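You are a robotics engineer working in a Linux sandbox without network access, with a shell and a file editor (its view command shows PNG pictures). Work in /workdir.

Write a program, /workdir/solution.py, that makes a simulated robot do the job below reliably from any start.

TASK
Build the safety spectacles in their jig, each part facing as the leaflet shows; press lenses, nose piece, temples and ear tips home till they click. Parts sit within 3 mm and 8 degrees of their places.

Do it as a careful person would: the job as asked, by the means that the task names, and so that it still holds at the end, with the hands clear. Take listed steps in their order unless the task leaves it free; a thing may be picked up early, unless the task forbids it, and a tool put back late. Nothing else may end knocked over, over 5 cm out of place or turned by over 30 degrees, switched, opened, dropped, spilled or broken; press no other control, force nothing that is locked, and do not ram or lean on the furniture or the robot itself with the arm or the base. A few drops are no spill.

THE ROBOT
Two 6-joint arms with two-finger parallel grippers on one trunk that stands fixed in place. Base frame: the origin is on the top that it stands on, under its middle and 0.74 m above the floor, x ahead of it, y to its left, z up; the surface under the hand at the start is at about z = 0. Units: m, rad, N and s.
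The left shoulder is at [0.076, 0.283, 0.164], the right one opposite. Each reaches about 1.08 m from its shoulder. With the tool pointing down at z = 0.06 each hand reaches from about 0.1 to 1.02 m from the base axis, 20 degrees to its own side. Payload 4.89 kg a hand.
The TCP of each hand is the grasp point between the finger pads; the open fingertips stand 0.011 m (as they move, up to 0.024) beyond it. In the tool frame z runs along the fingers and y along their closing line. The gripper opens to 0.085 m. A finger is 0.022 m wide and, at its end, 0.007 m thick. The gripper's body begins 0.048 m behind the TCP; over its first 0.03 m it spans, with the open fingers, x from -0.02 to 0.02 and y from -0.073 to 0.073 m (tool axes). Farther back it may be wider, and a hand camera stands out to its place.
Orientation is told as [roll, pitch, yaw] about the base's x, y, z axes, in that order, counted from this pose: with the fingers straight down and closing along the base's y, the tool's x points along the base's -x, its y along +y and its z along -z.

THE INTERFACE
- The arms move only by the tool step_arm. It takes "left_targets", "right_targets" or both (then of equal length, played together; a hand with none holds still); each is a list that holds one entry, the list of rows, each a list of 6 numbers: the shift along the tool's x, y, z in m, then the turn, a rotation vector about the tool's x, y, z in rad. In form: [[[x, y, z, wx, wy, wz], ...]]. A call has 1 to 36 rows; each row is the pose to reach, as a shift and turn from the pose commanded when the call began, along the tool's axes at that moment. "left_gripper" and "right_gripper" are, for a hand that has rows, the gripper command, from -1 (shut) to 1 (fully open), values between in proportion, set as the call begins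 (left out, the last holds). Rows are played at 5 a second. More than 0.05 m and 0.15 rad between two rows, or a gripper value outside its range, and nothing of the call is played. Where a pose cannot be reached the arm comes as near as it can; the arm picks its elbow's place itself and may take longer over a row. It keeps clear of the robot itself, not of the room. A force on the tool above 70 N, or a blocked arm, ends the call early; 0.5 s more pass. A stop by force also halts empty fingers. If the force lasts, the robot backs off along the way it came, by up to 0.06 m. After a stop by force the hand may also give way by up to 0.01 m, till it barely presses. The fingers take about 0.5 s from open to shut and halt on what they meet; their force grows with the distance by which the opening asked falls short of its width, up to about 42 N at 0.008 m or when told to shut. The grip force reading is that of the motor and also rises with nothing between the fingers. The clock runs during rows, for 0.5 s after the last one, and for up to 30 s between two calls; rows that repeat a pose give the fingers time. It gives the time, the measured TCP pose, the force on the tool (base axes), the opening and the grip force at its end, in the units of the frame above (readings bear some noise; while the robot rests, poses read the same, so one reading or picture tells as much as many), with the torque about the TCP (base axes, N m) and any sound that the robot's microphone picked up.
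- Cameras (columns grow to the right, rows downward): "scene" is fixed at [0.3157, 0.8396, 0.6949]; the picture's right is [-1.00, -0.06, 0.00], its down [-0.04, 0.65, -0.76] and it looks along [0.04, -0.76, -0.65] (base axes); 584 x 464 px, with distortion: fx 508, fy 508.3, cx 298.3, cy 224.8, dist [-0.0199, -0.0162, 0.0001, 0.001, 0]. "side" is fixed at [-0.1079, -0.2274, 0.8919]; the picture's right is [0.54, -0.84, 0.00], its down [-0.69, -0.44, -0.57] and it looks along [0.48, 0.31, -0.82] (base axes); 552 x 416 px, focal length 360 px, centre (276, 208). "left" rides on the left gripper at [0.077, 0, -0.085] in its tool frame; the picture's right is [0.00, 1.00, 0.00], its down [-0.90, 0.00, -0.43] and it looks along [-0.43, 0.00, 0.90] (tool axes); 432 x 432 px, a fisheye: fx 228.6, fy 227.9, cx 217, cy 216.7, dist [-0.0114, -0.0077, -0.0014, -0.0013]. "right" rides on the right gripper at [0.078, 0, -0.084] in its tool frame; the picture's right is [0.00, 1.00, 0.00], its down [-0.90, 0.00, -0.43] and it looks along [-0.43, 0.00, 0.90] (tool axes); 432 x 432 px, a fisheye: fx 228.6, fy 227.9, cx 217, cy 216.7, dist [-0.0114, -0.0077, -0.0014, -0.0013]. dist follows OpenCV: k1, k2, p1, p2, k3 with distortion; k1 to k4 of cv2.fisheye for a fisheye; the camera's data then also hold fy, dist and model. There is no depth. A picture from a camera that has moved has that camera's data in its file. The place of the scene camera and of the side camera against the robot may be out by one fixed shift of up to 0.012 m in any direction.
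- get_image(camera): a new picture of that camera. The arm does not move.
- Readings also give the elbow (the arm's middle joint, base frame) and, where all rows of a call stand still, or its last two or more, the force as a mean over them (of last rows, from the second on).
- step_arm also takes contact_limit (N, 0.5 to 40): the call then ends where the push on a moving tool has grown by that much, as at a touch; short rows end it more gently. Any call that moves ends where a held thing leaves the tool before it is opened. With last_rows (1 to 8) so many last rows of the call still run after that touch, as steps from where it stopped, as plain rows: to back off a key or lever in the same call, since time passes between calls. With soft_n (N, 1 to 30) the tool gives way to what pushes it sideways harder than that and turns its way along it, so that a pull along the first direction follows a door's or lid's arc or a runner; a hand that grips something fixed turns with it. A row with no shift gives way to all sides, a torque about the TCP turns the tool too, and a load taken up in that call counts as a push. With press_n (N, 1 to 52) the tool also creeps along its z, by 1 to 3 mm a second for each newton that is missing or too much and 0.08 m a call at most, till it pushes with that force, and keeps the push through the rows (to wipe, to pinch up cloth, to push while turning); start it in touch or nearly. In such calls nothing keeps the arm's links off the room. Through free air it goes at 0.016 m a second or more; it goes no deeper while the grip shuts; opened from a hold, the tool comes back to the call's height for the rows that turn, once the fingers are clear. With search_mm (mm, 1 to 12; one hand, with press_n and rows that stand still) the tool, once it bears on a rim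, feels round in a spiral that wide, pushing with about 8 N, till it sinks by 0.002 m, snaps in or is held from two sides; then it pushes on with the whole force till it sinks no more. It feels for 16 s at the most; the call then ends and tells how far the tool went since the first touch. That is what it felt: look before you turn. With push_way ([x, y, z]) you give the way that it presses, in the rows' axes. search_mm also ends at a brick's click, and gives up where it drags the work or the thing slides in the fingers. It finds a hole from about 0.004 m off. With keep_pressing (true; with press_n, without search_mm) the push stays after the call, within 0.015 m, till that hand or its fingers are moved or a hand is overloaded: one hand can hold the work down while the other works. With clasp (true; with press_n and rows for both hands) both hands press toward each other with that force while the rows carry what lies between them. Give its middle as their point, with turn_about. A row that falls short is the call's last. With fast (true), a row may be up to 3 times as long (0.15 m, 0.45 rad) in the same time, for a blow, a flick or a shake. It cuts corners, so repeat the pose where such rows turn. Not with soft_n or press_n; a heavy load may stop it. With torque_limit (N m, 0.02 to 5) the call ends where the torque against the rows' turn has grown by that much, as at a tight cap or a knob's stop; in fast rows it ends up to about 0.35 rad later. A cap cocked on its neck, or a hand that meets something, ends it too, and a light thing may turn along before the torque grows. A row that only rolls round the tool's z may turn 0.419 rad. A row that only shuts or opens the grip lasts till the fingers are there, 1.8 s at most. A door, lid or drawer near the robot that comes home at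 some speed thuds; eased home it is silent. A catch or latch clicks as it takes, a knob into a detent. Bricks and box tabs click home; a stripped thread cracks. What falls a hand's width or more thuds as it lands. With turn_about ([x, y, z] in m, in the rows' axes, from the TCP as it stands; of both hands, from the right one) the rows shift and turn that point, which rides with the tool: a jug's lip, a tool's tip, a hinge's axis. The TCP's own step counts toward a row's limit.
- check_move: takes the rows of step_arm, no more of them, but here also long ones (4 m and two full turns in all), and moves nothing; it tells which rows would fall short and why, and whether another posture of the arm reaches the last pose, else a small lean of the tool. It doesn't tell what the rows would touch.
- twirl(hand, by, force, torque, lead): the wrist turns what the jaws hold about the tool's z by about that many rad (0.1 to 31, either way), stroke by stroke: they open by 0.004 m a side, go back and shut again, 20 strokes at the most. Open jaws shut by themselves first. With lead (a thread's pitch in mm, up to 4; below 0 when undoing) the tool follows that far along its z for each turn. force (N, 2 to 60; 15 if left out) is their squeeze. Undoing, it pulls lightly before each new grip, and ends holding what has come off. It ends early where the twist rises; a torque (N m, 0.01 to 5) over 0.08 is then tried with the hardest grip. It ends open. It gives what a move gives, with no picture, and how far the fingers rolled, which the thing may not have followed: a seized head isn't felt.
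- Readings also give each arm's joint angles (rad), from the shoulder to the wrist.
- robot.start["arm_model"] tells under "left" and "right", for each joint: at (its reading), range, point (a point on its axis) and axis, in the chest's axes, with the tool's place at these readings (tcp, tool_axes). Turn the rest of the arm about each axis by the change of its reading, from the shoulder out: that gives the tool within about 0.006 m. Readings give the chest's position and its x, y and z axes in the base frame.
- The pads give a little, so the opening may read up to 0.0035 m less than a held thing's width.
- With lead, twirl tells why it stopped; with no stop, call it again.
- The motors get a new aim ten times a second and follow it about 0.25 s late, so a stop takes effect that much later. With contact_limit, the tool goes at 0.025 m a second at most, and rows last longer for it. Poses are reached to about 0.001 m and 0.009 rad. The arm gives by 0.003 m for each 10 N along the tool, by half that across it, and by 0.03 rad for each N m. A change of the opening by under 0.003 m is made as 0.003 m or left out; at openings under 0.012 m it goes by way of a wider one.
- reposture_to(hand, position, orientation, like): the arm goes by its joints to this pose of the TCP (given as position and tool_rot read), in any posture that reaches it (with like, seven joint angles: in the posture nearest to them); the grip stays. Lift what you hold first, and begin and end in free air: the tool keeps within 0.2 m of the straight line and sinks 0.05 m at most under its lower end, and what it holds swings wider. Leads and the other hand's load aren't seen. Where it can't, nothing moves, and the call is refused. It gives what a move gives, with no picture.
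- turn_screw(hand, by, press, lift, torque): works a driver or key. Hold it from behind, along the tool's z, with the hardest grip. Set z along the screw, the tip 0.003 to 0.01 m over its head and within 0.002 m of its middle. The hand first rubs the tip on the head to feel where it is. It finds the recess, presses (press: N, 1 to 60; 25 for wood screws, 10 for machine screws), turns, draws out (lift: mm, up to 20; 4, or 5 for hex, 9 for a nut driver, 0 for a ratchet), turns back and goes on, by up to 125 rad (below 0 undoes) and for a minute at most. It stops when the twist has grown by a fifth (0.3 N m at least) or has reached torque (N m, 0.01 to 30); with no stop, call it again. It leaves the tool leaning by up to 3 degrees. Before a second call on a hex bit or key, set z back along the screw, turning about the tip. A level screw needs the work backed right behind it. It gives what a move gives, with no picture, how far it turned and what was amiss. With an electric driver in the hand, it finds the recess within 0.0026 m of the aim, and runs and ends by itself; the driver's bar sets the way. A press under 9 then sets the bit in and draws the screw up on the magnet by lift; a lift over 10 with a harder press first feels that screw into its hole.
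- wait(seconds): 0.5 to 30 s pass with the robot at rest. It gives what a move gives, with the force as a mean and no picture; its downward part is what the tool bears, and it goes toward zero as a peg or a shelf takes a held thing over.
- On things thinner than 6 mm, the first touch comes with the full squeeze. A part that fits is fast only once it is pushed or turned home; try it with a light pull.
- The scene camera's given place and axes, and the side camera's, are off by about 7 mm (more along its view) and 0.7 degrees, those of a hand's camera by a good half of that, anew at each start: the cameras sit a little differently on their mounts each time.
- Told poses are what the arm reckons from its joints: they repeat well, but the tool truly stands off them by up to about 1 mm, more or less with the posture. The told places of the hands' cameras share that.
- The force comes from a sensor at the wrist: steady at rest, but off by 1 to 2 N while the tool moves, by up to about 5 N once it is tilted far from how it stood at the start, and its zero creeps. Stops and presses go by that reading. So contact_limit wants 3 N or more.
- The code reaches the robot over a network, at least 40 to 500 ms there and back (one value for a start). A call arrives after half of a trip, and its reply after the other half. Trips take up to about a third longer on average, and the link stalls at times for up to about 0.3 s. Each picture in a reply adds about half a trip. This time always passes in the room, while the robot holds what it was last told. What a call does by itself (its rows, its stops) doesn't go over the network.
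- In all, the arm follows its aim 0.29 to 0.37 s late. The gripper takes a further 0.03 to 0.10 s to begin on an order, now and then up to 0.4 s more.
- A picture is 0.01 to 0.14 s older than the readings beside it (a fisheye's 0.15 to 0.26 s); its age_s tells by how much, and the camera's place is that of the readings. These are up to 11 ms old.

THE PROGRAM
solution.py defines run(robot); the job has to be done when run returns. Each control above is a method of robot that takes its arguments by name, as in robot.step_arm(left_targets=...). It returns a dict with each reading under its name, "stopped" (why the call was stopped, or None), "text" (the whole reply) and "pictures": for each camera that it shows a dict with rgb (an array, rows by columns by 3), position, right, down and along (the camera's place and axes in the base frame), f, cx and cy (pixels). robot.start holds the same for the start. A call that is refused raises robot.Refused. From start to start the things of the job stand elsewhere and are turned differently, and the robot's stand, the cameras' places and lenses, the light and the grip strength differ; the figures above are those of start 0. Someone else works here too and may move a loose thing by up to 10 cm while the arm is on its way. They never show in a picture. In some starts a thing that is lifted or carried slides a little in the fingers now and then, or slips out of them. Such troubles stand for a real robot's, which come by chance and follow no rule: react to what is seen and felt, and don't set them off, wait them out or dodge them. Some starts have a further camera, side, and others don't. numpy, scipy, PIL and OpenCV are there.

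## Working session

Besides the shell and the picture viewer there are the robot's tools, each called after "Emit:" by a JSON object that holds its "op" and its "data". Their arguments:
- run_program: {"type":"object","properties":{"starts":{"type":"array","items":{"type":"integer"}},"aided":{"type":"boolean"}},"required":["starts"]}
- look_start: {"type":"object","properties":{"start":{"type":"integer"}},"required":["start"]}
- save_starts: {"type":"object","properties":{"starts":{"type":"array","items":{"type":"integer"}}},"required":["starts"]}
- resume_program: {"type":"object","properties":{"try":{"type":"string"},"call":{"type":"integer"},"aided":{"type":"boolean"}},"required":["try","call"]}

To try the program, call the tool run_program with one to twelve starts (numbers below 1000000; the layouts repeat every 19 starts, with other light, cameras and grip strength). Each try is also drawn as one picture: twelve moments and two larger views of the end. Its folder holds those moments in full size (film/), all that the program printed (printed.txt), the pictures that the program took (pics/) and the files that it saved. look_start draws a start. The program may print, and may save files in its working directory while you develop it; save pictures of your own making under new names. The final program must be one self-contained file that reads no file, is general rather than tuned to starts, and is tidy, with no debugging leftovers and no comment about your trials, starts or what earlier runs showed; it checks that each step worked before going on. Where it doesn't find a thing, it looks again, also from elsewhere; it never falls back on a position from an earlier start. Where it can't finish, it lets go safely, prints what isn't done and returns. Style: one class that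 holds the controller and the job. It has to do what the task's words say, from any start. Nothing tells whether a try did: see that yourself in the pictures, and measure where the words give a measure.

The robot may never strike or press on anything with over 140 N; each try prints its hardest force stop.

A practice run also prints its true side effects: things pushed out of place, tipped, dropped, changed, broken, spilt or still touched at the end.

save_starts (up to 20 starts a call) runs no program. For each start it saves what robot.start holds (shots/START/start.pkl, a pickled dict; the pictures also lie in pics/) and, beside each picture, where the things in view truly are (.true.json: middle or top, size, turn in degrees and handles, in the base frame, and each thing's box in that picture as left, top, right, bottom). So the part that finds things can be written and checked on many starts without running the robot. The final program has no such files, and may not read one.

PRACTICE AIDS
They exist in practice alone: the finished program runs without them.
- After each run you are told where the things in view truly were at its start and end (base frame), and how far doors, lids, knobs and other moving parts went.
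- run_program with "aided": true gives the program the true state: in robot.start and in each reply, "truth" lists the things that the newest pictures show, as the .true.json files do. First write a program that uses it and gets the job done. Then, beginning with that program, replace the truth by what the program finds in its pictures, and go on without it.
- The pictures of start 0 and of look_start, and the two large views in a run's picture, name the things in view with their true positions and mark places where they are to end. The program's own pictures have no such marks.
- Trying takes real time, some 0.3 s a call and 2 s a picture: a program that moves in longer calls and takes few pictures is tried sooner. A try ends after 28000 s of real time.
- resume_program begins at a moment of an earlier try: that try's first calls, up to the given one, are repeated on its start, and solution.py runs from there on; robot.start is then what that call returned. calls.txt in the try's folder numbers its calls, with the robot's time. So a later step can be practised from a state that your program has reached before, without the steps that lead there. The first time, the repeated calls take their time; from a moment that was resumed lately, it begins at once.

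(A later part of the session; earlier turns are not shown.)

```bash
cd /workdir; cat runs/033_start122/notes.txt | cut -c1-220 | head -150; grep -n "def seat_frame" -A60 src/40_robot.py
```

```text
  494 frame sup 0.68 n 1376 moved [-0.1, 4.0, 3.0, 33.0, -4.3, 2.1]  
  494 seated high 5.4 
  501 floor height -2.9 
   MOVED 502 side shield by 4 to [248, -17, 52]
   MOVED 502 side shield by 5 to [247, 115, 53]
   MOVED 502 nose piece by 5 to [251, 49, 36]
   MOVED 502 safety lens by 5 to [250, 82, 32]
   MOVED 502 safety lens by 5 to [250, 16, 32]
   MOVED 502 safety frame temple by 4 to [258, 115, 90]
   MOVED 502 safety frame temple by 4 to [259, -18, 88]
   MOVED 502 ear tip by 4 to [255, 115, 158]
   MOVED 502 safety frame front by 5 to [250, 49, 31]
  502 shove x 0.4 y -20.0 went 9.5 
   MOVED 505 side shield by 4 to [248, -21, 52]
   MOVED 505 side shield by 22 to [244, 110, 73]
   MOVED 505 nose piece by 11 to [249, 47, 46]
   MOVED 505 safety lens by 17 to [248, 81, 48]
   MOVED 505 safety lens by 6 to [249, 15, 37]
   MOVED 505 safety frame temple by 24 to [256, 104, 109]
   MOVED 505 safety frame temple by 10 to [259, -27, 88]
   MOVED 505 ear tip by 30 to [253, 93, 177]
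   MOVED 505 ear tip by 20 to [256, -37, 156]
   MOVED 505 safety frame front by 11 to [248, 48, 41]
   MOVED 507 side shield by 21 to [239, -2, 55]
   MOVED 507 side shield by 38 to [273, 127, 54]
   MOVED 507 nose piece by 19 to [260, 61, 39]
   MOVED 507 safety lens by 27 to [268, 93, 34]
   MOVED 507 safety lens by 14 to [252, 29, 35]
   MOVED 507 safety frame temple by 37 to [282, 125, 91]
   MOVED 507 safety frame temple by 25 to [248, -4, 93]
   MOVED 507 ear tip by 44 to [274, 128, 159]
   MOVED 507 ear tip by 39 to [240, -1, 161]
   MOVED 507 safety frame front by 19 to [260, 61, 33]
   MOVED 510 side shield by 4 to [243, -4, 53]
   MOVED 510 safety frame temple by 4 to [278, 126, 91]
   MOVED 510 ear tip by 7 to [267, 128, 159]
  516 frame sup 0.16 n 1396 moved [4.7, 10.7, 2.2, -1.4, -108.3, -53.1]  
  516 seated high 4.5 
  521 floor height -2.5 
   MOVED 522 side shield by 18 to [260, -9, 57]
   MOVED 522 side shield by 5 to [265, 125, 54]
   MOVED 522 nose piece by 4 to [265, 58, 39]
   MOVED 522 safety lens by 3 to [265, 91, 35]
   MOVED 522 safety lens by 10 to [263, 25, 36]
   MOVED 522 safety frame temple by 24 to [274, -8, 93]
   MOVED 522 ear tip by 13 to [280, 127, 158]
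   MOVED 522 ear tip by 35 to [274, -5, 162]
   MOVED 522 safety frame front by 4 to [264, 58, 34]
  522 shove x -20.0 y 0.8 went 7.0 
   MOVED 523 side shield by 5 to [256, -9, 54]
   MOVED 523 side shield by 4 to [261, 125, 53]
   MOVED 523 safety frame temple by 9 to [270, 125, 90]
   MOVED 523 safety frame temple by 10 to [264, -8, 92]
   MOVED 523 ear tip by 21 to [259, 126, 158]
   MOVED 523 ear tip by 20 to [254, -6, 159]
  536 frame sup 0.15 n 1555 moved [9.5, 8.6, 2.0, 17.2, -16.2, 38.4]  
  536 seated high 3.5 
  545 floor height -2.7 
   MOVED 546 side shield by 8 to [257, -17, 54]
   MOVED 546 side shield by 10 to [258, 115, 54]
   MOVED 546 nose piece by 9 to [263, 49, 38]
   MOVED 546 safety lens by 9 to [263, 82, 34]
   MOVED 546 safety lens by 9 to [262, 16, 34]
   MOVED 546 safety frame temple by 10 to [266, 116, 92]
   MOVED 546 safety frame temple by 9 to [265, -17, 92]
   MOVED 546 ear tip by 10 to [256, 116, 159]
   MOVED 546 ear tip by 11 to [254, -17, 159]
   MOVED 546 safety frame front by 9 to [262, 49, 33]
  546 shove x -13.4 y -14.8 went 19.4 
   MOVED 549 side shield by 5 to [257, -22, 51]
   MOVED 549 side shield by 30 to [236, 108, 72]
   MOVED 549 nose piece by 14 to [252, 46, 46]
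   MOVED 549 safety lens by 23 to [246, 79, 48]
   MOVED 549 safety lens by 7 to [256, 15, 37]
   MOVED 549 safety frame temple by 33 to [243, 103, 110]
   MOVED 549 safety frame temple by 10 to [264, -27, 89]
   MOVED 549 ear tip by 38 to [232, 90, 176]
   MOVED 549 ear tip by 23 to [253, -39, 155]
   MOVED 549 safety frame front by 15 to [251, 47, 41]
   MOVED 551 side shield by 11 to [262, -15, 58]
   MOVED 551 side shield by 21 to [227, 113, 53]
   MOVED 551 nose piece by 9 to [247, 49, 39]
   MOVED 551 safety lens by 16 to [237, 80, 34]
   MOVED 551 safety frame temple by 25 to [240, 118, 89]
   MOVED 551 safety frame temple by 20 to [275, -10, 94]
   MOVED 551 ear tip by 37 to [240, 121, 157]
   MOVED 551 ear tip by 40 to [275, -6, 163]
   MOVED 551 safety frame front by 8 to [246, 48, 34]
  559 frame sup 0.17 n 1571 moved [15.6, 13.8, 3.3, -56.1, 0.2, 39.9]  
  559 seated high 7.3 
  565 floor height -3.4 
   MOVED 566 side shield by 15 to [261, 0, 58]
   MOVED 566 side shield by 15 to [229, 128, 53]
   MOVED 566 nose piece by 15 to [247, 64, 39]
   MOVED 566 safety lens by 15 to [238, 95, 34]
   MOVED 566 safety lens by 13 to [254, 31, 37]
   MOVED 566 safety frame temple by 15 to [243, 133, 89]
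   MOVED 566 safety frame temple by 14 to [275, 4, 94]
   MOVED 566 ear tip by 15 to [244, 136, 157]
   MOVED 566 ear tip by 14 to [276, 8, 162]
   MOVED 566 safety frame front by 15 to [246, 63, 34]
  566 shove x -0.3 y 20.0 went 20.0 
  580 frame sup 0.13 n 1396 moved [-0.8, -13.8, 2.1, 37.1, -8.9, 88.9]  
  580 seated high 4.9 
   ! 588 ['heard: thud']
   MOVED 588 side shield by 60 to [316, 15, 39]
   MOVED 588 side shield by 55 to [281, 143, 42]
   MOVED 588 nose piece by 23 to [268, 73, 46]
   MOVED 588 safety lens by 26 to [258, 105, 48]
   MOVED 588 safety lens by 22 to [271, 40, 48]
   MOVED 588 safety frame temple by 89 to [302, 148, 24]
   MOVED 588 safety frame temple by 89 to [329, 18, 24]
   MOVED 588 ear tip by 194 to [368, 162, 10]
   MOVED 588 ear tip by 194 to [395, 32, 10]
   MOVED 588 safety frame front by 23 to [263, 72, 48]
   MOVED 589 side shield by 4 to [318, 15, 43]
   MOVED 589 side shield by 4 to [284, 143, 39]
   MOVED 589 safety frame temple by 5 to [332, 17, 28]
   MOVED 589 ear tip by 5 to [397, 33, 15]
   MOVED 590 side shield by 8 to [320, 16, 51]
   MOVED 590 safety lens by 5 to [274, 40, 54]
   MOVED 590 safety frame temple by 9 to [334, 18, 37]
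   MOVED 590 ear tip by 10 to [400, 34, 25]
  590 floor height -1.2 
   MOVED 591 side shield by 28 to [345, 28, 45]
   MOVED 591 nose piece by 7 to [276, 72, 48]
   MOVED 591 safety lens by 3 to [260, 101, 46]
   MOVED 591 safety lens by 12 to [286, 40, 52]
   MOVED 591 safety frame temple by 7 to [297, 151, 22]
   MOVED 591 safety frame temple by 19 to [349, 29, 33]
   MOVED 591 ear tip by 16 to [359, 176, 10]
   MOVED 591 ear tip by 23 to [411, 55, 22]
   MOVED 591 safety frame front by 8 to [272, 70, 49]
  591 shove x -3.8 y -19.6 went 4.2 
   MOVED 592 side shield by 5 to [346, 28, 40]
   MOVED 592 safety frame temple by 5 to [349, 29, 28]
   MOVED 592 ear tip by 6 to [411, 56, 16]
   MOVED 593 side shield by 4 to [346, 28, 36]
   MOVED 593 safety frame temple by 4 to [349, 29, 24]
   MOVED 593 ear tip by 6 to [410, 56, 10]
RESULT False [([0.273, 0.068, 0.047], -67.0, 105)]
  603 grip width 0.0 height 0.2 
  605 trouble #### the grip on the ear tip missed 
637 stock  clutter 28
  648 frame sup 0.05 n 1639 moved [0.8, 1.2, 4.2, 9.5, -103.8, 31.2]  
  648 trouble #### the frame is not where it was 
680 stock  clutter 27
  691 frame sup 0.04 n 1605 moved [1.0, 1.5, 3.4, 7.1, -104.1, 33.5]  
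  691 trouble #### the frame is not where it was 
723 stock  clutter 35
623:    def seat_frame(self):
624-        """Tells whether the frame lies down in its jig, once it has been pushed off any stop that it rode on."""
625-        for _ in range(5):
626-            hands = sorted(HANDS, key=lambda hand: gap(self.aims[hand], self.frame.pose)[0])
627-            self.park(hands[1])
628-            self.place_frame(self.fit_frame(self.look_round(hands[0], self.frame, 3, distance=0.18), RIDES))
629-            underside = apply(self.frame.pose, np.concatenate(SHAPES["frame"]) * (1, 1, 0))
630-            highest = underside[underside[:, 2].argmax()]
631-            self.note("seated", high=highest[2] - JIG_HEIGHT)
632-            if highest[2] < JIG_HEIGHT + 0.0027:
633-                return True
634-            downhill = self.frame.pose[:3, 2] * (1, 1, 0) / norm(self.frame.pose[:2, 2])
635-            points = np.concatenate([apply(thing.pose, skin(thing.kind))
636-                                     for thing in [self.frame] + self.all_of(*HOLDS, built=True)])
637-            points = points[norm(points - highest - (0, 0, 0.006), axis=1) < 0.012]
638-            points = points[points[:, 2] > highest[2] + 0.003]
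639-            self.place_frame(in_jig(self.jig.pose))
640-            spaces = [self.space(hand, other_at=self.parking(OTHER[hand], self.frame)) for hand in hands]
641-            self.shove(self.frame, ((space.hand, start, 0.02 * downhill) for lean in (0, -25, 25, -45, 45)
642-                                    for start in pushers(points, downhill, lean) for space in spaces
643-                                    if self.passable(space, shift(*0.002 * downhill) @ start, 0.0, 0.04)))
644-        return False
645-
646-    def let_go(self, height):
647-        """Opens the fingers a little and leaves straight up."""
648-        plan, self.held = self.held, None
649-        plan.part.pose = self.tool(plan.hand) @ inverse(plan.tool)
650-        self.set_fingers(plan.hand, plan.release)
651-        self.rise(plan.hand, height)
652-
653-    def set_down(self, T):
654-        """Lowers the held part onto the place T and lets go of it; an upright rod goes back into its holder."""
655-        plan = self.held
656-        hand, kind, target = plan.hand, plan.part.kind, T @ plan.tool
657-        upright = kind not in STANDING and tilt(T) < 20
658-        self.travel(hand, shift(z=(0.045 if upright else 0.03) + SAG[kind]) @ target)
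659-        if not (upright and kind == "temple" and any(height < 0.02 for height in self.peck(target, 0.024, PECKS))):
660-            self.feel(hand, shift(z=0.005) @ target, 0.005)
661-        self.feel(hand, shift(z=-0.007) @ target, 0.001)
662-        self.let_go(APPROACH[kind])
663-
664-    def seat_pose(self, kind, seat):
665-        """Where a part belongs: shields and tips follow the temple that they go on."""
666-        if kind in ("side shield", "ear tip"):
667-            temple = min(self.all_of("temple", built=True), key=lambda one: norm((one.seat - seat)[:2, 3]))
668-            return temple.pose @ inverse(temple.nominal) @ seat
669-        return self.frame.pose @ seat
670-
671-    def fit_held(self, views, spread, starts=((0, 0, 0),)):
672-        """Fits the held part to views, letting it slide and swivel between the pads.
673-
674-        Each start is so many mm aside, mm down and degrees round from where the part was gripped.
675-        """
676-        plan = self.held
677-        kind, pads = plan.part.kind, self.tool(plan.hand) @ shift(z=finger_reach(plan.width) - 0.004)
678-        akin = [thing for thing in self.all_of(kind) if thing is not plan.part]
679-        views, results = [without(view, COLOURS[kind], (), akin) for view in views], []
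680-        down = -MM * pads[2, :3] * (1, 0, 1)
681-        for aside, drop, angle in starts:
682-            T = pads @ pose(drop * down + aside * np.cross((0, 1, 0), down)) @ turn("y", angle) @ inverse(pads) @ plan.part.pose
683-            ways = freedom(T, (spread[0], 0.5, spread[0], 0.2, spread[1], 0.2), pads)
```

View /workdir/runs/033_start122/film.png

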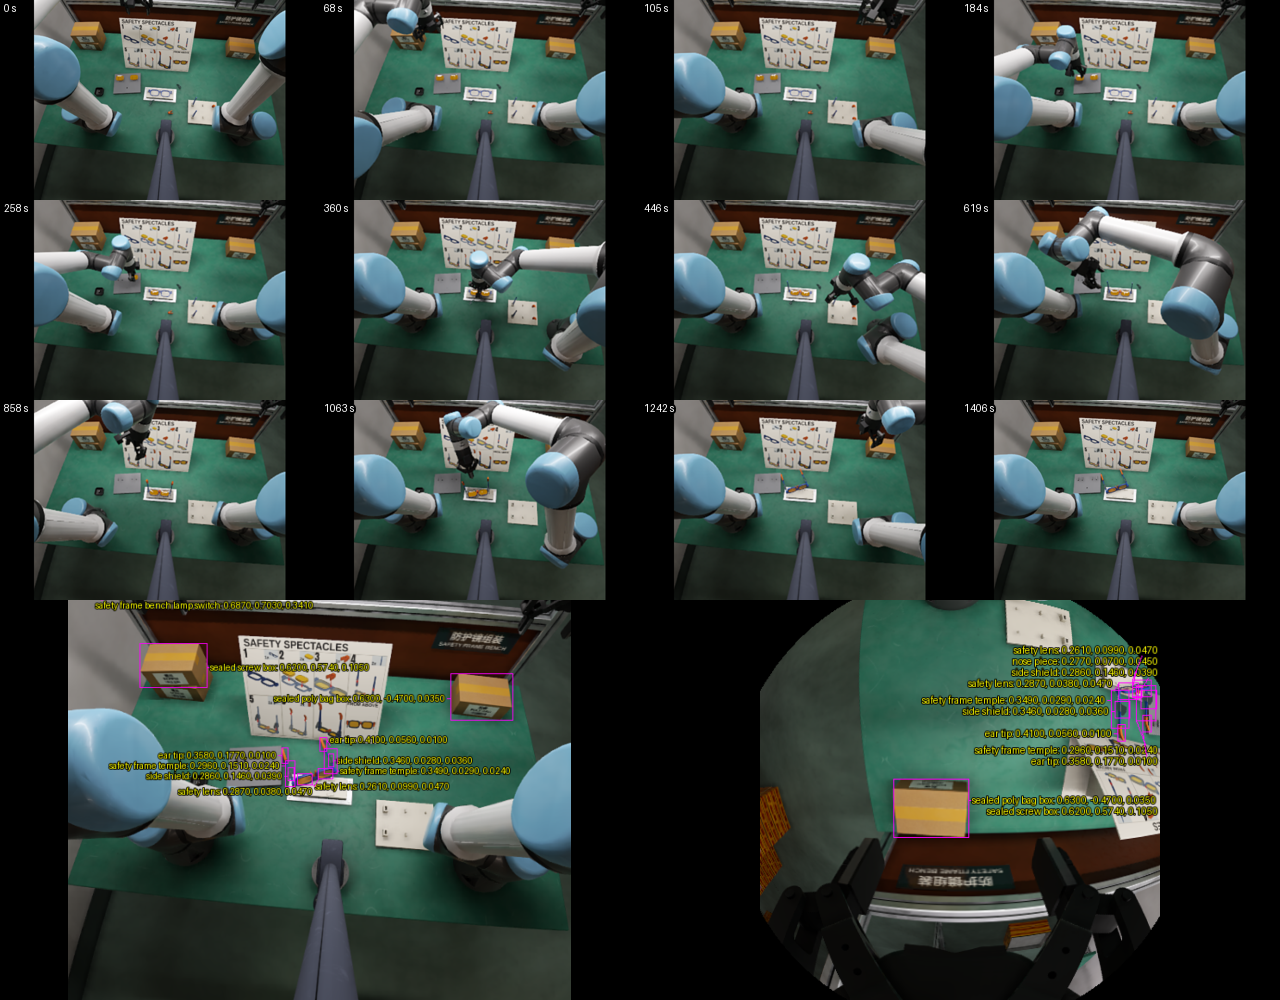

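```bash
cd /workdir; sed -n 560,622p src/40_robot.py; grep -n "def pushers" -A22 src/20_arm.py; grep -n "RIDES" -B1 -A4 src/15_shapes.py; sed -n '/^ *49[5-9]/p;/^ *50[0-9]/p' runs/033_start122/calls.txt | cut -c1-260
```

```text
            self.rise(hand, height)
            raise RuntimeError(f"the grip on the {part.kind} missed")
        plan.tool, plan.origin = centred(inverse(part.pose) @ self.tool(hand), plan.tool, plan.width), part.pose
        self.held = plan

    def lift(self):
        """Lifts the gripped part; if it sticks, it is lowered again and let go."""
        plan = self.held
        hand, kind, start = plan.hand, plan.part.kind, self.aims[plan.hand]
        self.rise(hand, 0.035, 0.006)
        if plan.idle - self.force(hand) > 2.2:
            self.feel(hand, start, 0.002, 10)
            self.let_go(APPROACH[kind])
            raise RuntimeError(f"the {kind} did not come along freely")
        if APPROACH[kind] > 0.035:
            self.rise(hand, APPROACH[kind] - 0.035)

    def shoves(self, part):
        """Ways to push a part with the shut fingers to where it can be gripped, best first: hand, start and step."""
        kind, points = part.kind, apply(part.pose, skin(part.kind))
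        middle, around = points.mean(0), packed(TRUNK + self.clutter + self.boxes(part))

        def openness(step):
            return clearance(specks(points[::5] + step), around)

        def cost(option):
            step, lean = option
            outside = np.maximum(np.abs((middle + step)[:2] - (0.33, 0)) - (0.12, 0.28), 0)
            return (0.1 * norm(step) + 0.5 * norm(outside) - min(openness(step), 0.03) + abs(lean) / 2000
                    + 0.005 * self.random.random())

        least = min(openness(0), 0.002) - 0.002
        steps = [apply(turn("z", yaw), (length, 0, 0)) for yaw in range(0, 360, 10) for length in (0.03, 0.055, 0.085)]
        steps = [step for step in steps if all(openness(share * step) > least for share in np.arange(1, 9) / 8)]
        spaces = [self.space(hand, part, other_at=self.parking(OTHER[hand], part))
                  for hand in sorted(HANDS, key=lambda hand: norm(self.arms[hand].base - middle))]
        for step, lean in sorted(itertools.product(steps, (0, -25, 25)), key=cost):
            options = ((space.hand, start, step) for start in pushers(points, step, lean) for space in spaces if all(
                self.passable(space, shift(*share * step) @ start, 0.0, 0.04) for share in (0, 1, 0.7, 0.35)))
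            option = next(options, None)
            if option and roomy(kind, shift(*0.9 * step[:2], 0.0012) @ part.pose, grips(kind), spaces[0].pack):
                yield option

    def shove(self, part, ways):
        """Pushes a part along in the first of the ways that the hand can get to; tells whether there was one."""
        for hand, start, step in itertools.islice(ways, 4):
            self.park(OTHER[hand], part)
            self.set_fingers(hand, 0.0)
            if self.travel(hand, shift(z=0.04) @ start, required=False):
                if self.descend(hand, start, 0.005):
                    self.refused.append((hand, start))
                else:
                    if self.feel(hand, shift(z=-0.003) @ start, 0.001):
                        self.rise(hand, 0.0012)
                    self.note("floor", height=self.height_over(hand, start))
                    self.feel(hand, shift(*step) @ self.aims[hand], 0.005, 6)
                    self.note("shove", x=step[0], y=step[1], went=norm((self.tool(hand) - start)[:2, 3]))
                    part.pose = shift(*(self.tool(hand) - start)[:2, 3]) @ part.pose
                    self.line(hand, shift(*-0.003 * step / norm(step)) @ self.aims[hand])
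                self.rise(hand, 0.04)
                return True
        return False

250:def pushers(points, step, lean):
251-    """Tool poses from which the shut fingers push a part's points along a step, by their foot or their middle."""
252-    way, middle = step / norm(step), points.mean(0)
253-    across = np.cross(way, (0, 0, 1))
254-    for level, aside, yaw in itertools.product((max(points[:, 2].min(), 0) + 0.0015, middle[2]),
255-                                               (0, 0.005, -0.005), (90, -90, 0, 180)):
256-        tip = (*(middle + aside * across)[:2], level + 0.011 * np.sin(np.radians(abs(lean))))
257-        T = hand_pose(tip, np.degrees(np.arctan2(way[1], way[0])) + yaw, lean) @ shift(z=-finger_reach(0.0))
258-        balls = carry(T, finger_balls(0.0))
259-        balls = balls[balls[:, 2] - balls[:, 3] < points[:, 2].max() + 0.004]
260-        rear = (points[np.abs((points - tip) @ across) < 0.016] @ way).min()
261-        yield shift(*way * (rear - 0.003 - (balls[:, :3] @ way + balls[:, 3]).max(initial=way @ tip))) @ T
262-
263-
264-def centred(tool, planned, width):
265-    """A tool's pose in a part's axes, once the closing pads have squared the part up between them."""
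266-    T, pad = inverse(tool), shift(z=finger_reach(width) - 0.004)
267-    square = twist([0, 0, 0, *np.cross((T @ planned)[:3, 1], (0, 1, 0))])
268-    T = pad @ square @ inverse(pad) @ T
269-    return inverse(shift(y=-(T @ planned @ pad)[1, 3]) @ T)
67-# How the frame can lie in the jig: flat, or with an end or a side riding on a stop.
68:RIDES = [np.eye(4)] + [ride for side in (-1, 1) for ride in (shift(0.004 * side, 0, 0.0022) @ turn("y", -1.9 * side),
69-                                                             shift(0, 0.003 * side, 0.0022) @ turn("x", 6 * side))]
70-TABLE = ((-0.02, -0.58), (0.66, 0.66))
71-COLOURS = {"frame": "blue", "lens": "amber", "nose piece": "orange", "temple": "striped",
72-           "side shield": "smoke", "ear tip": "orange", "holder": "solid", "lens rest": "solid"}
495 884.6 s step_arm
496 886.0 s check_move
497 890.8 s step_arm
498 895.5 s step_arm
499 897.1 s step_arm
500 899.8 s step_arm
501 902.5 s step_arm
502 904.0 s step_arm
503 905.3 s step_arm
504 907.4 s step_arm
505 909.4 s step_arm
506 909.8 s check_move
507 911.7 s step_arm
508 911.8 s get_image
509 912.4 s check_move
```

```bash
cd /workdir; cat src/15_shapes.py
```

```text
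# ---------------------------------------------------------------- the things, as convex pieces
# All share the frame's axes: x along the frame, y toward its brow, z up. Sizes are given in mm.

def block(x0, x1, y0, y1, z0, z1):
    return np.array(list(itertools.product((x0, x1), (y0, y1), (z0, z1)))) * MM


def oval(half_x, half_y, z, fullness):
    angle = (np.arange(32) + 0.5) * np.pi / 16
    x, y = (np.sign(v) * np.abs(v) ** 0.8 for v in (np.cos(angle), np.sin(angle)))
    radius = (np.abs(x) ** fullness + np.abs(y) ** fullness) ** (-1 / fullness)
    return np.column_stack([half_x * radius * x, half_y * radius * y, np.full(32, z)]) * MM


def section(half_x, y0, y1, z0, z1, bevel=0.0):
    """A cut through a rod, from its edge at (y0, z0) to that at (y1, z1)."""
    corners = ((bevel, 0), (0, 0.15), (0, 0.85), (bevel, 1)) if bevel else ((0, 0), (0, 1))
    return MM * np.array([(side * (half_x - cut), y0 + (y1 - y0) * at, z0 + (z1 - z0) * at)
                          for side in (-1, 1) for cut, at in corners])


def rod(*sections):
    return [np.concatenate(pair) for pair in zip(sections, sections[1:])]


def frame_shape():
    pieces = [block(-8.5, 8.5, 2.8, 15.2, 0, 5.6)]
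    rim = np.stack([oval(27.8, 20.55, 0, 3.47), oval(27.8, 20.55, 5.0, 3.47),
                    oval(23.0, 15.55, 1.5, 3.65), oval(23.0, 15.55, 0, 3.65)], axis=1)
    for side in (-1, 1):
        pieces += [np.concatenate([rim[k], rim[k - 1]]) + [side * 0.033, 0, 0] for k in range(32)]
        pieces += [block(side * 61.5, side * 71.5, 1, 17, 0, 7.5), block(side * 58, side * 63, 1, 14.2, 0, 5)]
    return pieces


def nose_wing(side):
    return np.concatenate([block(side * 2.4, side * 6.2, -5, -5, 0.2, 9.6),
                           block(side * 6.3, side * 9.5, -21.7, -21.7, 0.3, 10.0)])


SHIELD_WING = ((-7.6, 0), (-30.7, 0), (-28.7, 15.7), (-19.5, 30.3), (-10.1, 34.7), (-7.6, 34.0))
SHAPES = {
    "frame": frame_shape(),
    "lens": [np.concatenate([oval(24.1, 16.7, 0, 3.7), oval(24.35, 16.9, 7.4, 3.7)])],
    "nose piece": [block(-5.9, 5.9, -5, 5, 0, 9.6), block(-1.9, 1.9, -2.9, 2.9, -4.9, 0),
                   nose_wing(-1), nose_wing(1)],
    "temple": rod(section(2.3, -5.5, 5.5, 0, 0), section(2.2, -5.4, 5.5, 30, 30),
                  section(1.85, -0.5, 5.5, 88, 88), section(1.85, -0.4, 5.5, 115, 115)),
    "side shield": [block(-4.55, 4.55, -7.7, 7.7, 0, 24),
                    MM * np.array([(x, y, z) for x in (-1.15, 1.15) for y, z in SHIELD_WING])],
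    "ear tip": rod(section(4.5, -6, 6, 0, 0, 1.5), section(4.5, -6, 6, 15, 15, 1.5),
                   section(4.1, -7.2, 2.6, 22.9, 25.9, 1.5), section(4.1, -13.9, -6.5, 33.7, 38.7, 1.5),
                   section(3.3, -18.7, -12.8, 42, 43, 1.5)),
    "holder": [block(-85, 85, -70, 70, 0, 12)] + [
        piece for y in (-34, 38) for piece in (block(-66, -54, y - 9, y + 9, 12, 30),
                                               block(-2, 2, y - 5, y + 5, 12, 30))],
    "lens rest": [block(-85, 85, -70, 70, 0, 12), block(-61, -29, 16, 46, 12, 21),
                  block(29, 61, 16, 46, 12, 21)],
    "jig": [block(-99, 99, -44, 44, 0, 8), block(-81, 81, -32, 32, 8, 26), block(-79, 79, -26, 26, 26, 31)],
}
SHAPES["leaflet"] = [block(-210, 210, 0, 40, 0, 298)]
SOCKETS = {kind: [shift(x, y, 0.012) for y in (-0.034, 0.038)] for kind, x in (("temple", -0.06), ("ear tip", 0.06))}
PATIENCE = 14
JIG_HEIGHT = 0.026
# How the frame can lie in the jig: flat, or with an end or a side riding on a stop.
RIDES = [np.eye(4)] + [ride for side in (-1, 1) for ride in (shift(0.004 * side, 0, 0.0022) @ turn("y", -1.9 * side),
                                                             shift(0, 0.003 * side, 0.0022) @ turn("x", 6 * side))]
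TABLE = ((-0.02, -0.58), (0.66, 0.66))
COLOURS = {"frame": "blue", "lens": "amber", "nose piece": "orange", "temple": "striped",
           "side shield": "smoke", "ear tip": "orange", "holder": "solid", "lens rest": "solid"}
# How cool the mat, cream, bare metal and grey look at the mat's brightness and for each step brighter,
# and which of them the pieces of the fixtures show.
COOLNESS = ((-0.025, 0.03), (-0.135, 0.15), (0.0, 0.04), (0.04, 0.025))
SURFACES = {"jig": (2, 2, 1), "holder": (1, 1, 1, 1, 1), "lens rest": (3, 3, 3)}
# How each part can rest, the way in which it is built in coming first.
ON_A_SIDE = [np.eye(4), turn("y", 90), turn("y", -90)]
RESTS = {"lens": [np.eye(4), turn("x", 180), turn("x", 90), turn("x", -90)],
         "nose piece": [turn("x", 15), turn("x", 180), turn("x", -90),
                        turn("y", 90) @ turn("z", -8), turn("y", -90) @ turn("z", 8), np.eye(4)],
         "temple": ON_A_SIDE, "side shield": ON_A_SIDE, "ear tip": ON_A_SIDE}
# Coarser stand-ins, for keeping clear of things.
BULK = dict(SHAPES, frame=[block(-61, 61, -20.5, 20.5, 0, 5.5), block(-71.5, -61.5, 1, 17, 0, 7.5),
                           block(61.5, 71.5, 1, 17, 0, 7.5)],
            lens=[block(-24.3, 24.3, -11, 11, 0, 7.5), block(-21.5, 21.5, -15, 15, 0, 7.5),
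                  block(-16, 16, -16.9, 16.9, 0, 7.5)])
# Where the pads may grip: closing axis, spot, width, ideal depth of the spot behind the fingertips,
# and whether the part can be built in from that grip.
HOLDS = {"lens": [("y", (0, 0, 5.5), 33.8, 3, True), ("x", (0, 0, 5.5), 48.7, 3, True)],
         "nose piece": [("x", (0, 2.5, 7), 11.8, 2.5, True), ("y", (0, -8, 5), 26.7, 3, False),
                        ("x", (0, -19, 5), 19, 4, False)],
         "temple": [("x", (0, 2.5, 85), 3.8, 15, True), ("y", (0, 2.5, 100), 5.9, 3, True),
                    ("y", (0, 0, 17), 10.9, 3, False), ("y", (0, 1, 58), 9, 3, False)],
         "side shield": [("x", (0, 0, 14), 9.1, 5, True), ("x", (0, -20, 13), 2.3, 5, True),
                         ("y", (0, 0, 15), 15.4, 3, False), ("z", (0, 3, 12), 24, 3, False)],
         "ear tip": [("x", (0, 0, 12), 9, 5, True), ("y", (0, 0, 8), 12, 3, True),
                     ("x", (0, -6, 30), 8.2, 3, False)]}
CLOSING = {"x": turn("z", 90), "y": np.eye(4), "z": turn("x", 90)}
# How far over the table the fingertips stop by a part that lies on it: just over it, or over a shield's wing.
FLOORS = {"side shield": (0.0007, 0.0061)}
# The leaflet's steps in their order: the part and its seat in the frame's axes.
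STEPS = [(kind, shift(side * x * MM, y * MM, z * MM)) for kind, x, y, z in (
    ("lens", 33, 0, 1.5), ("nose piece", 0, 9, 5.6), ("temple", 66.5, 9, 7.5),
    ("side shield", 66.5, 9, 7.5), ("ear tip", 66.5, 11.6, 108.6)) for side in ((-1, 1) if x else (0,))]
# The height above its seat at which a part meets the rim, and that at which it waits to be pressed.
RIM = {"lens": 0.004, "nose piece": 0.005, "temple": 0.0065, "side shield": 0.115, "ear tip": 0.014}
CATCH = {"lens": 0.001, "nose piece": 0.001, "temple": 0.0012, "side shield": 0.0, "ear tip": 0.0102}
INSIDE = {"lens": 0.0033, "nose piece": 0.0044, "temple": 0.0037, "side shield": 0.106, "ear tip": 0.0126}
# Where to try for the mouth of a seat, in mm across and along the pads' closing line.
PECKS = ((0, 0), (1.4, 0), (-1.4, 0), (0, 1.2), (0, -1.2), (0, 0), (2.8, 0), (-2.8, 0),
         (1.4, 1.2), (-1.4, -1.2), (1.4, -1.2), (-1.4, 1.2), (4.2, 0), (-4.2, 0), (0, 2.4), (0, -2.4),
         (5.6, 0), (-5.6, 0))
APPROACH = {"lens": 0.03, "nose piece": 0.035, "temple": 0.07, "side shield": 0.045, "ear tip": 0.05}
# How far a part can slide down between the pads and still be held.
SAG = {"lens": 0.0, "nose piece": 0.0, "temple": 0.025, "side shield": 0.0, "ear tip": 0.0}
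TALLEST = {"lens": 0.08, "nose piece": 0.08, "temple": 0.16, "side shield": 0.19, "ear tip": 0.2}
STANDING = ("lens", "nose piece", "side shield")
AKIN = {"amber": ("amber",), "orange": ("orange", "striped"), "striped": ("striped", "blue", "orange"),
        "smoke": ("smoke",)}
```

```bash
cd /workdir; sed -n 1,215p src/40_robot.py
```

```text
# ---------------------------------------------------------------- the robot and its job

class SpectacleBuilder:
    """Finds the parts with the hand cameras and builds them into the frame, one by one.

    A step that goes wrong raises RuntimeError; build then looks at the table again and repeats it.
    """

    def __init__(self, robot):
        self.robot, self.reading = robot, robot.start
        chest = np.array(robot.start["chest position"])
        self.arms = {hand: arm_build(robot.start["arm_model"][hand], chest) for hand in HANDS}
        self.aims = {hand: self.tool(hand) for hand in HANDS}
        self.openings = {hand: WIDEST for hand in HANDS}
        self.mounts = {hand: np.eye(4) for hand in HANDS}
        self.things, self.frame, self.jig, self.held = [], None, None, None
        self.clutter = solids(np.eye(4), [block(300, 900, -900, 900, 0, 268)])
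        self.refused, self.mirages, self.doubted = [], [], np.eye(4)
        self.snapped, self.surveys, self.random = False, 0, np.random.default_rng(0)

    # ------------------------------------------------------------ moving

    def tool(self, hand):
        axes = Rotation.from_euler("xyz", self.reading[hand + "_tool_rot"]).as_matrix()
        return pose(self.reading[hand + "_position"], axes) @ DOWN

    def force(self, hand):
        """The upward force on a tool."""
        return self.reading[hand + "_contact_force"][2]

    def rows(self, hand, poses):
        """Poses as the rows of a call, with turns that run on past half a turn."""
        rows = [untwist(inverse(self.aims[hand]) @ T) for T in poses]
        for before, row in zip(rows, rows[1:]):
            whole = 2 * np.pi * row[3:] / (norm(row[3:]) + 1e-12)
            row[3:] = min((row[3:] + count * whole for count in (0, -1, 1)), key=lambda one: norm(one - before[3:]))
        return {hand + "_targets": [[row.tolist() for row in rows]]}

    def play(self, hand, poses, **limits):
        """Plays poses as rows and tells whether they ran to their end without a stop."""
        for first in range(0, len(poses), 20):
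            some = poses[first:first + 20]
            self.reading = self.robot.step_arm(
                **self.rows(hand, some), **{hand + "_gripper": 2 * self.openings[hand] / WIDEST - 1}, **limits)
            for sound in re.findall(r"\b(snap|pop)\b", self.reading["text"]):
                self.snapped = sound == "snap"
            short = "out of reach" in self.reading["text"] and gap(self.tool(hand), some[-1])[0] > 0.003
            self.aims[hand] = self.tool(hand) if self.reading["stopped"] or short else some[-1]
            self.check_hold()
            if self.reading["stopped"]:
                return False
            if short:
                raise RuntimeError(f"the {hand} hand cannot get there")
        return True

    def check_hold(self):
        plan = self.held
        if plan and not self.snapped and (self.reading[plan.hand + "_width"] < 0.5 * plan.width
                                          or "left the tool" in (self.reading["stopped"] or "")):
            self.forget(plan.part)
            self.held = None
            raise RuntimeError(f"the {plan.part.kind} slipped out of the fingers")

    def move(self, hand, poses):
        """Plays poses in free air and checks that the tool arrives."""
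        done = self.play(hand, poses + poses[-1:] * 2)
        distance, angle = gap(self.tool(hand), poses[-1])
        if distance > 0.003:
            self.aims[hand] = self.tool(hand)
        if not done or distance > 0.015 or angle > 3:
            raise RuntimeError(f"the {hand} hand was held up on its way")

    def line(self, hand, T, stride=0.015):
        self.move(hand, straight(self.aims[hand], T, stride))

    def rise(self, hand, height, stride=0.01):
        self.line(hand, shift(z=height) @ self.aims[hand], stride)

    def feel(self, hand, T, stride, force=4):
        """Moves straight to T and tells whether a touch ended the move before."""
        return not self.play(hand, straight(self.aims[hand], T, stride) + [T], contact_limit=force)

    def descend(self, hand, T, height):
        """Feels its way from where the tool reads to a height over T, which takes up the joints' play."""
        self.aims[hand] = self.tool(hand)
        return self.feel(hand, shift(z=height) @ T, 0.004)

    def set_fingers(self, hand, opening):
        if opening != self.openings[hand]:
            self.openings[hand] = opening
            self.play(hand, [self.aims[hand]] * 3)

    # ------------------------------------------------------------ keeping clear

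    def boxes(self, *skipped):
        """Boxes round all that is known to stand on the table."""
        return [box for thing in self.things if not any(thing is other for other in skipped)
                for box in solids(thing.pose, BULK[thing.kind])]

    def body(self, hand, T, opening):
        return np.concatenate([link_balls(posture(self.arms[hand], T).links), carry(T, hand_balls(opening))])

    def space(self, hand, *skipped, other_at=None):
        """What a hand has to keep clear of, with the other hand at other_at or where it is."""
        other = OTHER[hand]
        table = solids(np.eye(4), [block(-100, 1200, -1200, 1200, -100, 0)])
        body = self.body(other, self.aims[other] if other_at is None else other_at, self.openings[other])
        return SimpleNamespace(hand=hand, pack=packed(table + TRUNK + self.clutter + self.boxes(*skipped)),
                               other=np.concatenate([body[body[:, 3] > 0.005], body[::23]]))

    def room(self, space, T, balls):
        """How much nearer to anything a hand's balls at T and its arm might be; below zero if too near."""
        arm = posture(self.arms[space.hand], T)
        if arm.room < 0 or any(hand == space.hand and norm((T - bad)[:3, 3]) < 0.012 and norm(T - bad) < 0.3
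                               for hand, bad in self.refused):
            return -0.05
        hand, wrist, upper = carry(T, balls), link_balls(arm.links[5:]), link_balls(arm.links[2:5])
        moving = np.concatenate([hand[hand[:, 3] > 0.005], wrist])
        return min(clearance(hand, space.pack), clearance(np.concatenate([wrist, upper]), space.pack) - 0.003,
                   apart(moving, link_balls(arm.links[:3])) - 0.028, clearance(moving, POLE_PACK) - 0.026,
                   apart(np.concatenate([moving, upper]), space.other) - 0.03, 0.2 * (arm.room - 0.04))

    def route(self, space, end, balls, margin=0.012):
        """Poses that lead a hand to end, clear of everything and permitted by the robot, or None."""
        arm, start = self.arms[space.hand], self.aims[space.hand]
        ends = [(T[:3, 3], self.room(space, T, balls)) for T in (start, end)]

        def needed(T):
            return min([margin] + [room - 0.001 + max(0.12, -12 * room) * max(0, norm(T[:3, 3] - place) - 0.02)
                                  for place, room in ends])

        def through(*stops):
            way = [stops[0]]
            for stop in stops[1:]:
                if max(gap(way[-1], stop)) > 1e-4:
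                    way += swing(arm, way[-1], stop)[:-1] + [stop]
            fine = [T for before, after in zip(way, way[1:]) for T in straight(before, after, 0.02)]
            clear = all(self.room(space, T, balls) >= needed(T) for first in (2, 0, 1, 3) for T in fine[first::4])
            return way if clear else None

        def ways():
            top = max(start[2, 3], end[2, 3])
            for height in (top, top + 0.04, top + 0.09, max(top, 0.26), max(top, 0.34)):
                yield through(start, *(shift(z=height - T[2, 3]) @ T for T in (start, end)), end)
            random, trees = self.random, ([[start]], [[end]])
            for side in (0, 1) * 100:
                branch = trees[side][-1 - int(len(trees[side]) * random.random() ** 2)]
                outward = (0.36, -0.15 * arm.side, 0.3) - branch[-1][:3, 3]
                step = [*(random.normal(0, 0.04, 3) + 0.6 * random.random() * outward),
                        *random.normal(0, 0.25, 3) * random.integers(2)]
                if leg := through(branch[-1], nudge(branch[-1], step)):
                    trees[side].append(branch + leg[1:])
                    other = min(trees[1 - side], key=lambda way: norm(way[-1] - leg[-1]) - 0.02 * len(way))
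                    if link := through(leg[-1], other[-1]):
                        yield (trees[side][-1] + link[1:] + other[-2::-1])[::1 - 2 * side]

        if ends[1][1] < -0.002:
            return None
        found = (way[1:] or [end] for way in ways() if way)
        return next((way for way in itertools.islice(found, 6) if self.permitted(space.hand, way)), None)

    def permitted(self, hand, poses):
        """Asks the robot whether it would play poses, and remembers the first that it would not."""
        poses = poses[::-1][::(len(poses) + 35) // 36][::-1]
        refusal = re.search(r"row (\d+):", self.robot.check_move(**self.rows(hand, poses))["text"])
        if refusal:
            self.refused.append((hand, poses[int(refusal[1]) - 1]))
        return not refusal

    def travel(self, hand, T, required=True):
        """Takes a hand, with what it holds, to T by a clear way and tells whether there was one."""
        space, balls = self.space(hand), hand_balls(self.openings[hand])
        if self.held and self.held.hand == hand:
            kind = self.held.part.kind
            points = apply(inverse(self.held.tool), skin(kind)[::5])
            sagged = points - SAG[kind] * T[2, :3]
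            balls = np.concatenate([hand_balls(self.held.width), specks(points), specks(sagged)])
            space = self.space(hand, self.held.part)
        for margin in (0.012, 0.008, 0.005, 0.003, 0.003) if required else (0.012,):
            if way := self.route(space, T, balls, margin):
                self.move(hand, way)
                return True
        if required:
            raise RuntimeError(f"no clear way for the {hand} hand")
        return False

    def parking(self, hand, part=None):
        """Where a hand waits while the other one deals with a part."""
        near = part and norm((centre(part.kind, part.pose) - self.arms[hand].base)[:2]) < 0.33
        return (TUCKED if near else PARKED)[hand]

    def park(self, hand, part=None):
        T = self.parking(hand, part)
        if gap(self.aims[hand], T)[0] > 0.02 and not self.travel(hand, T, required=False):
            self.travel(OTHER[hand], PARKED[OTHER[hand]])
            self.travel(hand, T)

    # ------------------------------------------------------------ looking

    def look(self, hand):
        """A view from a hand's camera; fingers that hold a part are left to screens."""
        picture = self.robot.get_image(camera=hand)["pictures"][hand]
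        balls = {side: self.body(side, self.tool(side), self.reading[side + "_width"]) for side in HANDS}
        if self.held:
            balls[self.held.hand] = balls[self.held.hand][balls[self.held.hand][:, 3] > 0.005]
        view = make_view(picture, np.concatenate([TRUNK_BALLS, *balls.values()]))
        view.hand = hand
        self.settle([view])
        return view

    def screens(self, *skipped):
        """Boxes round all that may hide something from a camera."""
        fingers = solids(self.tool(self.held.hand), finger_blocks(self.held.width)) if self.held else []
```

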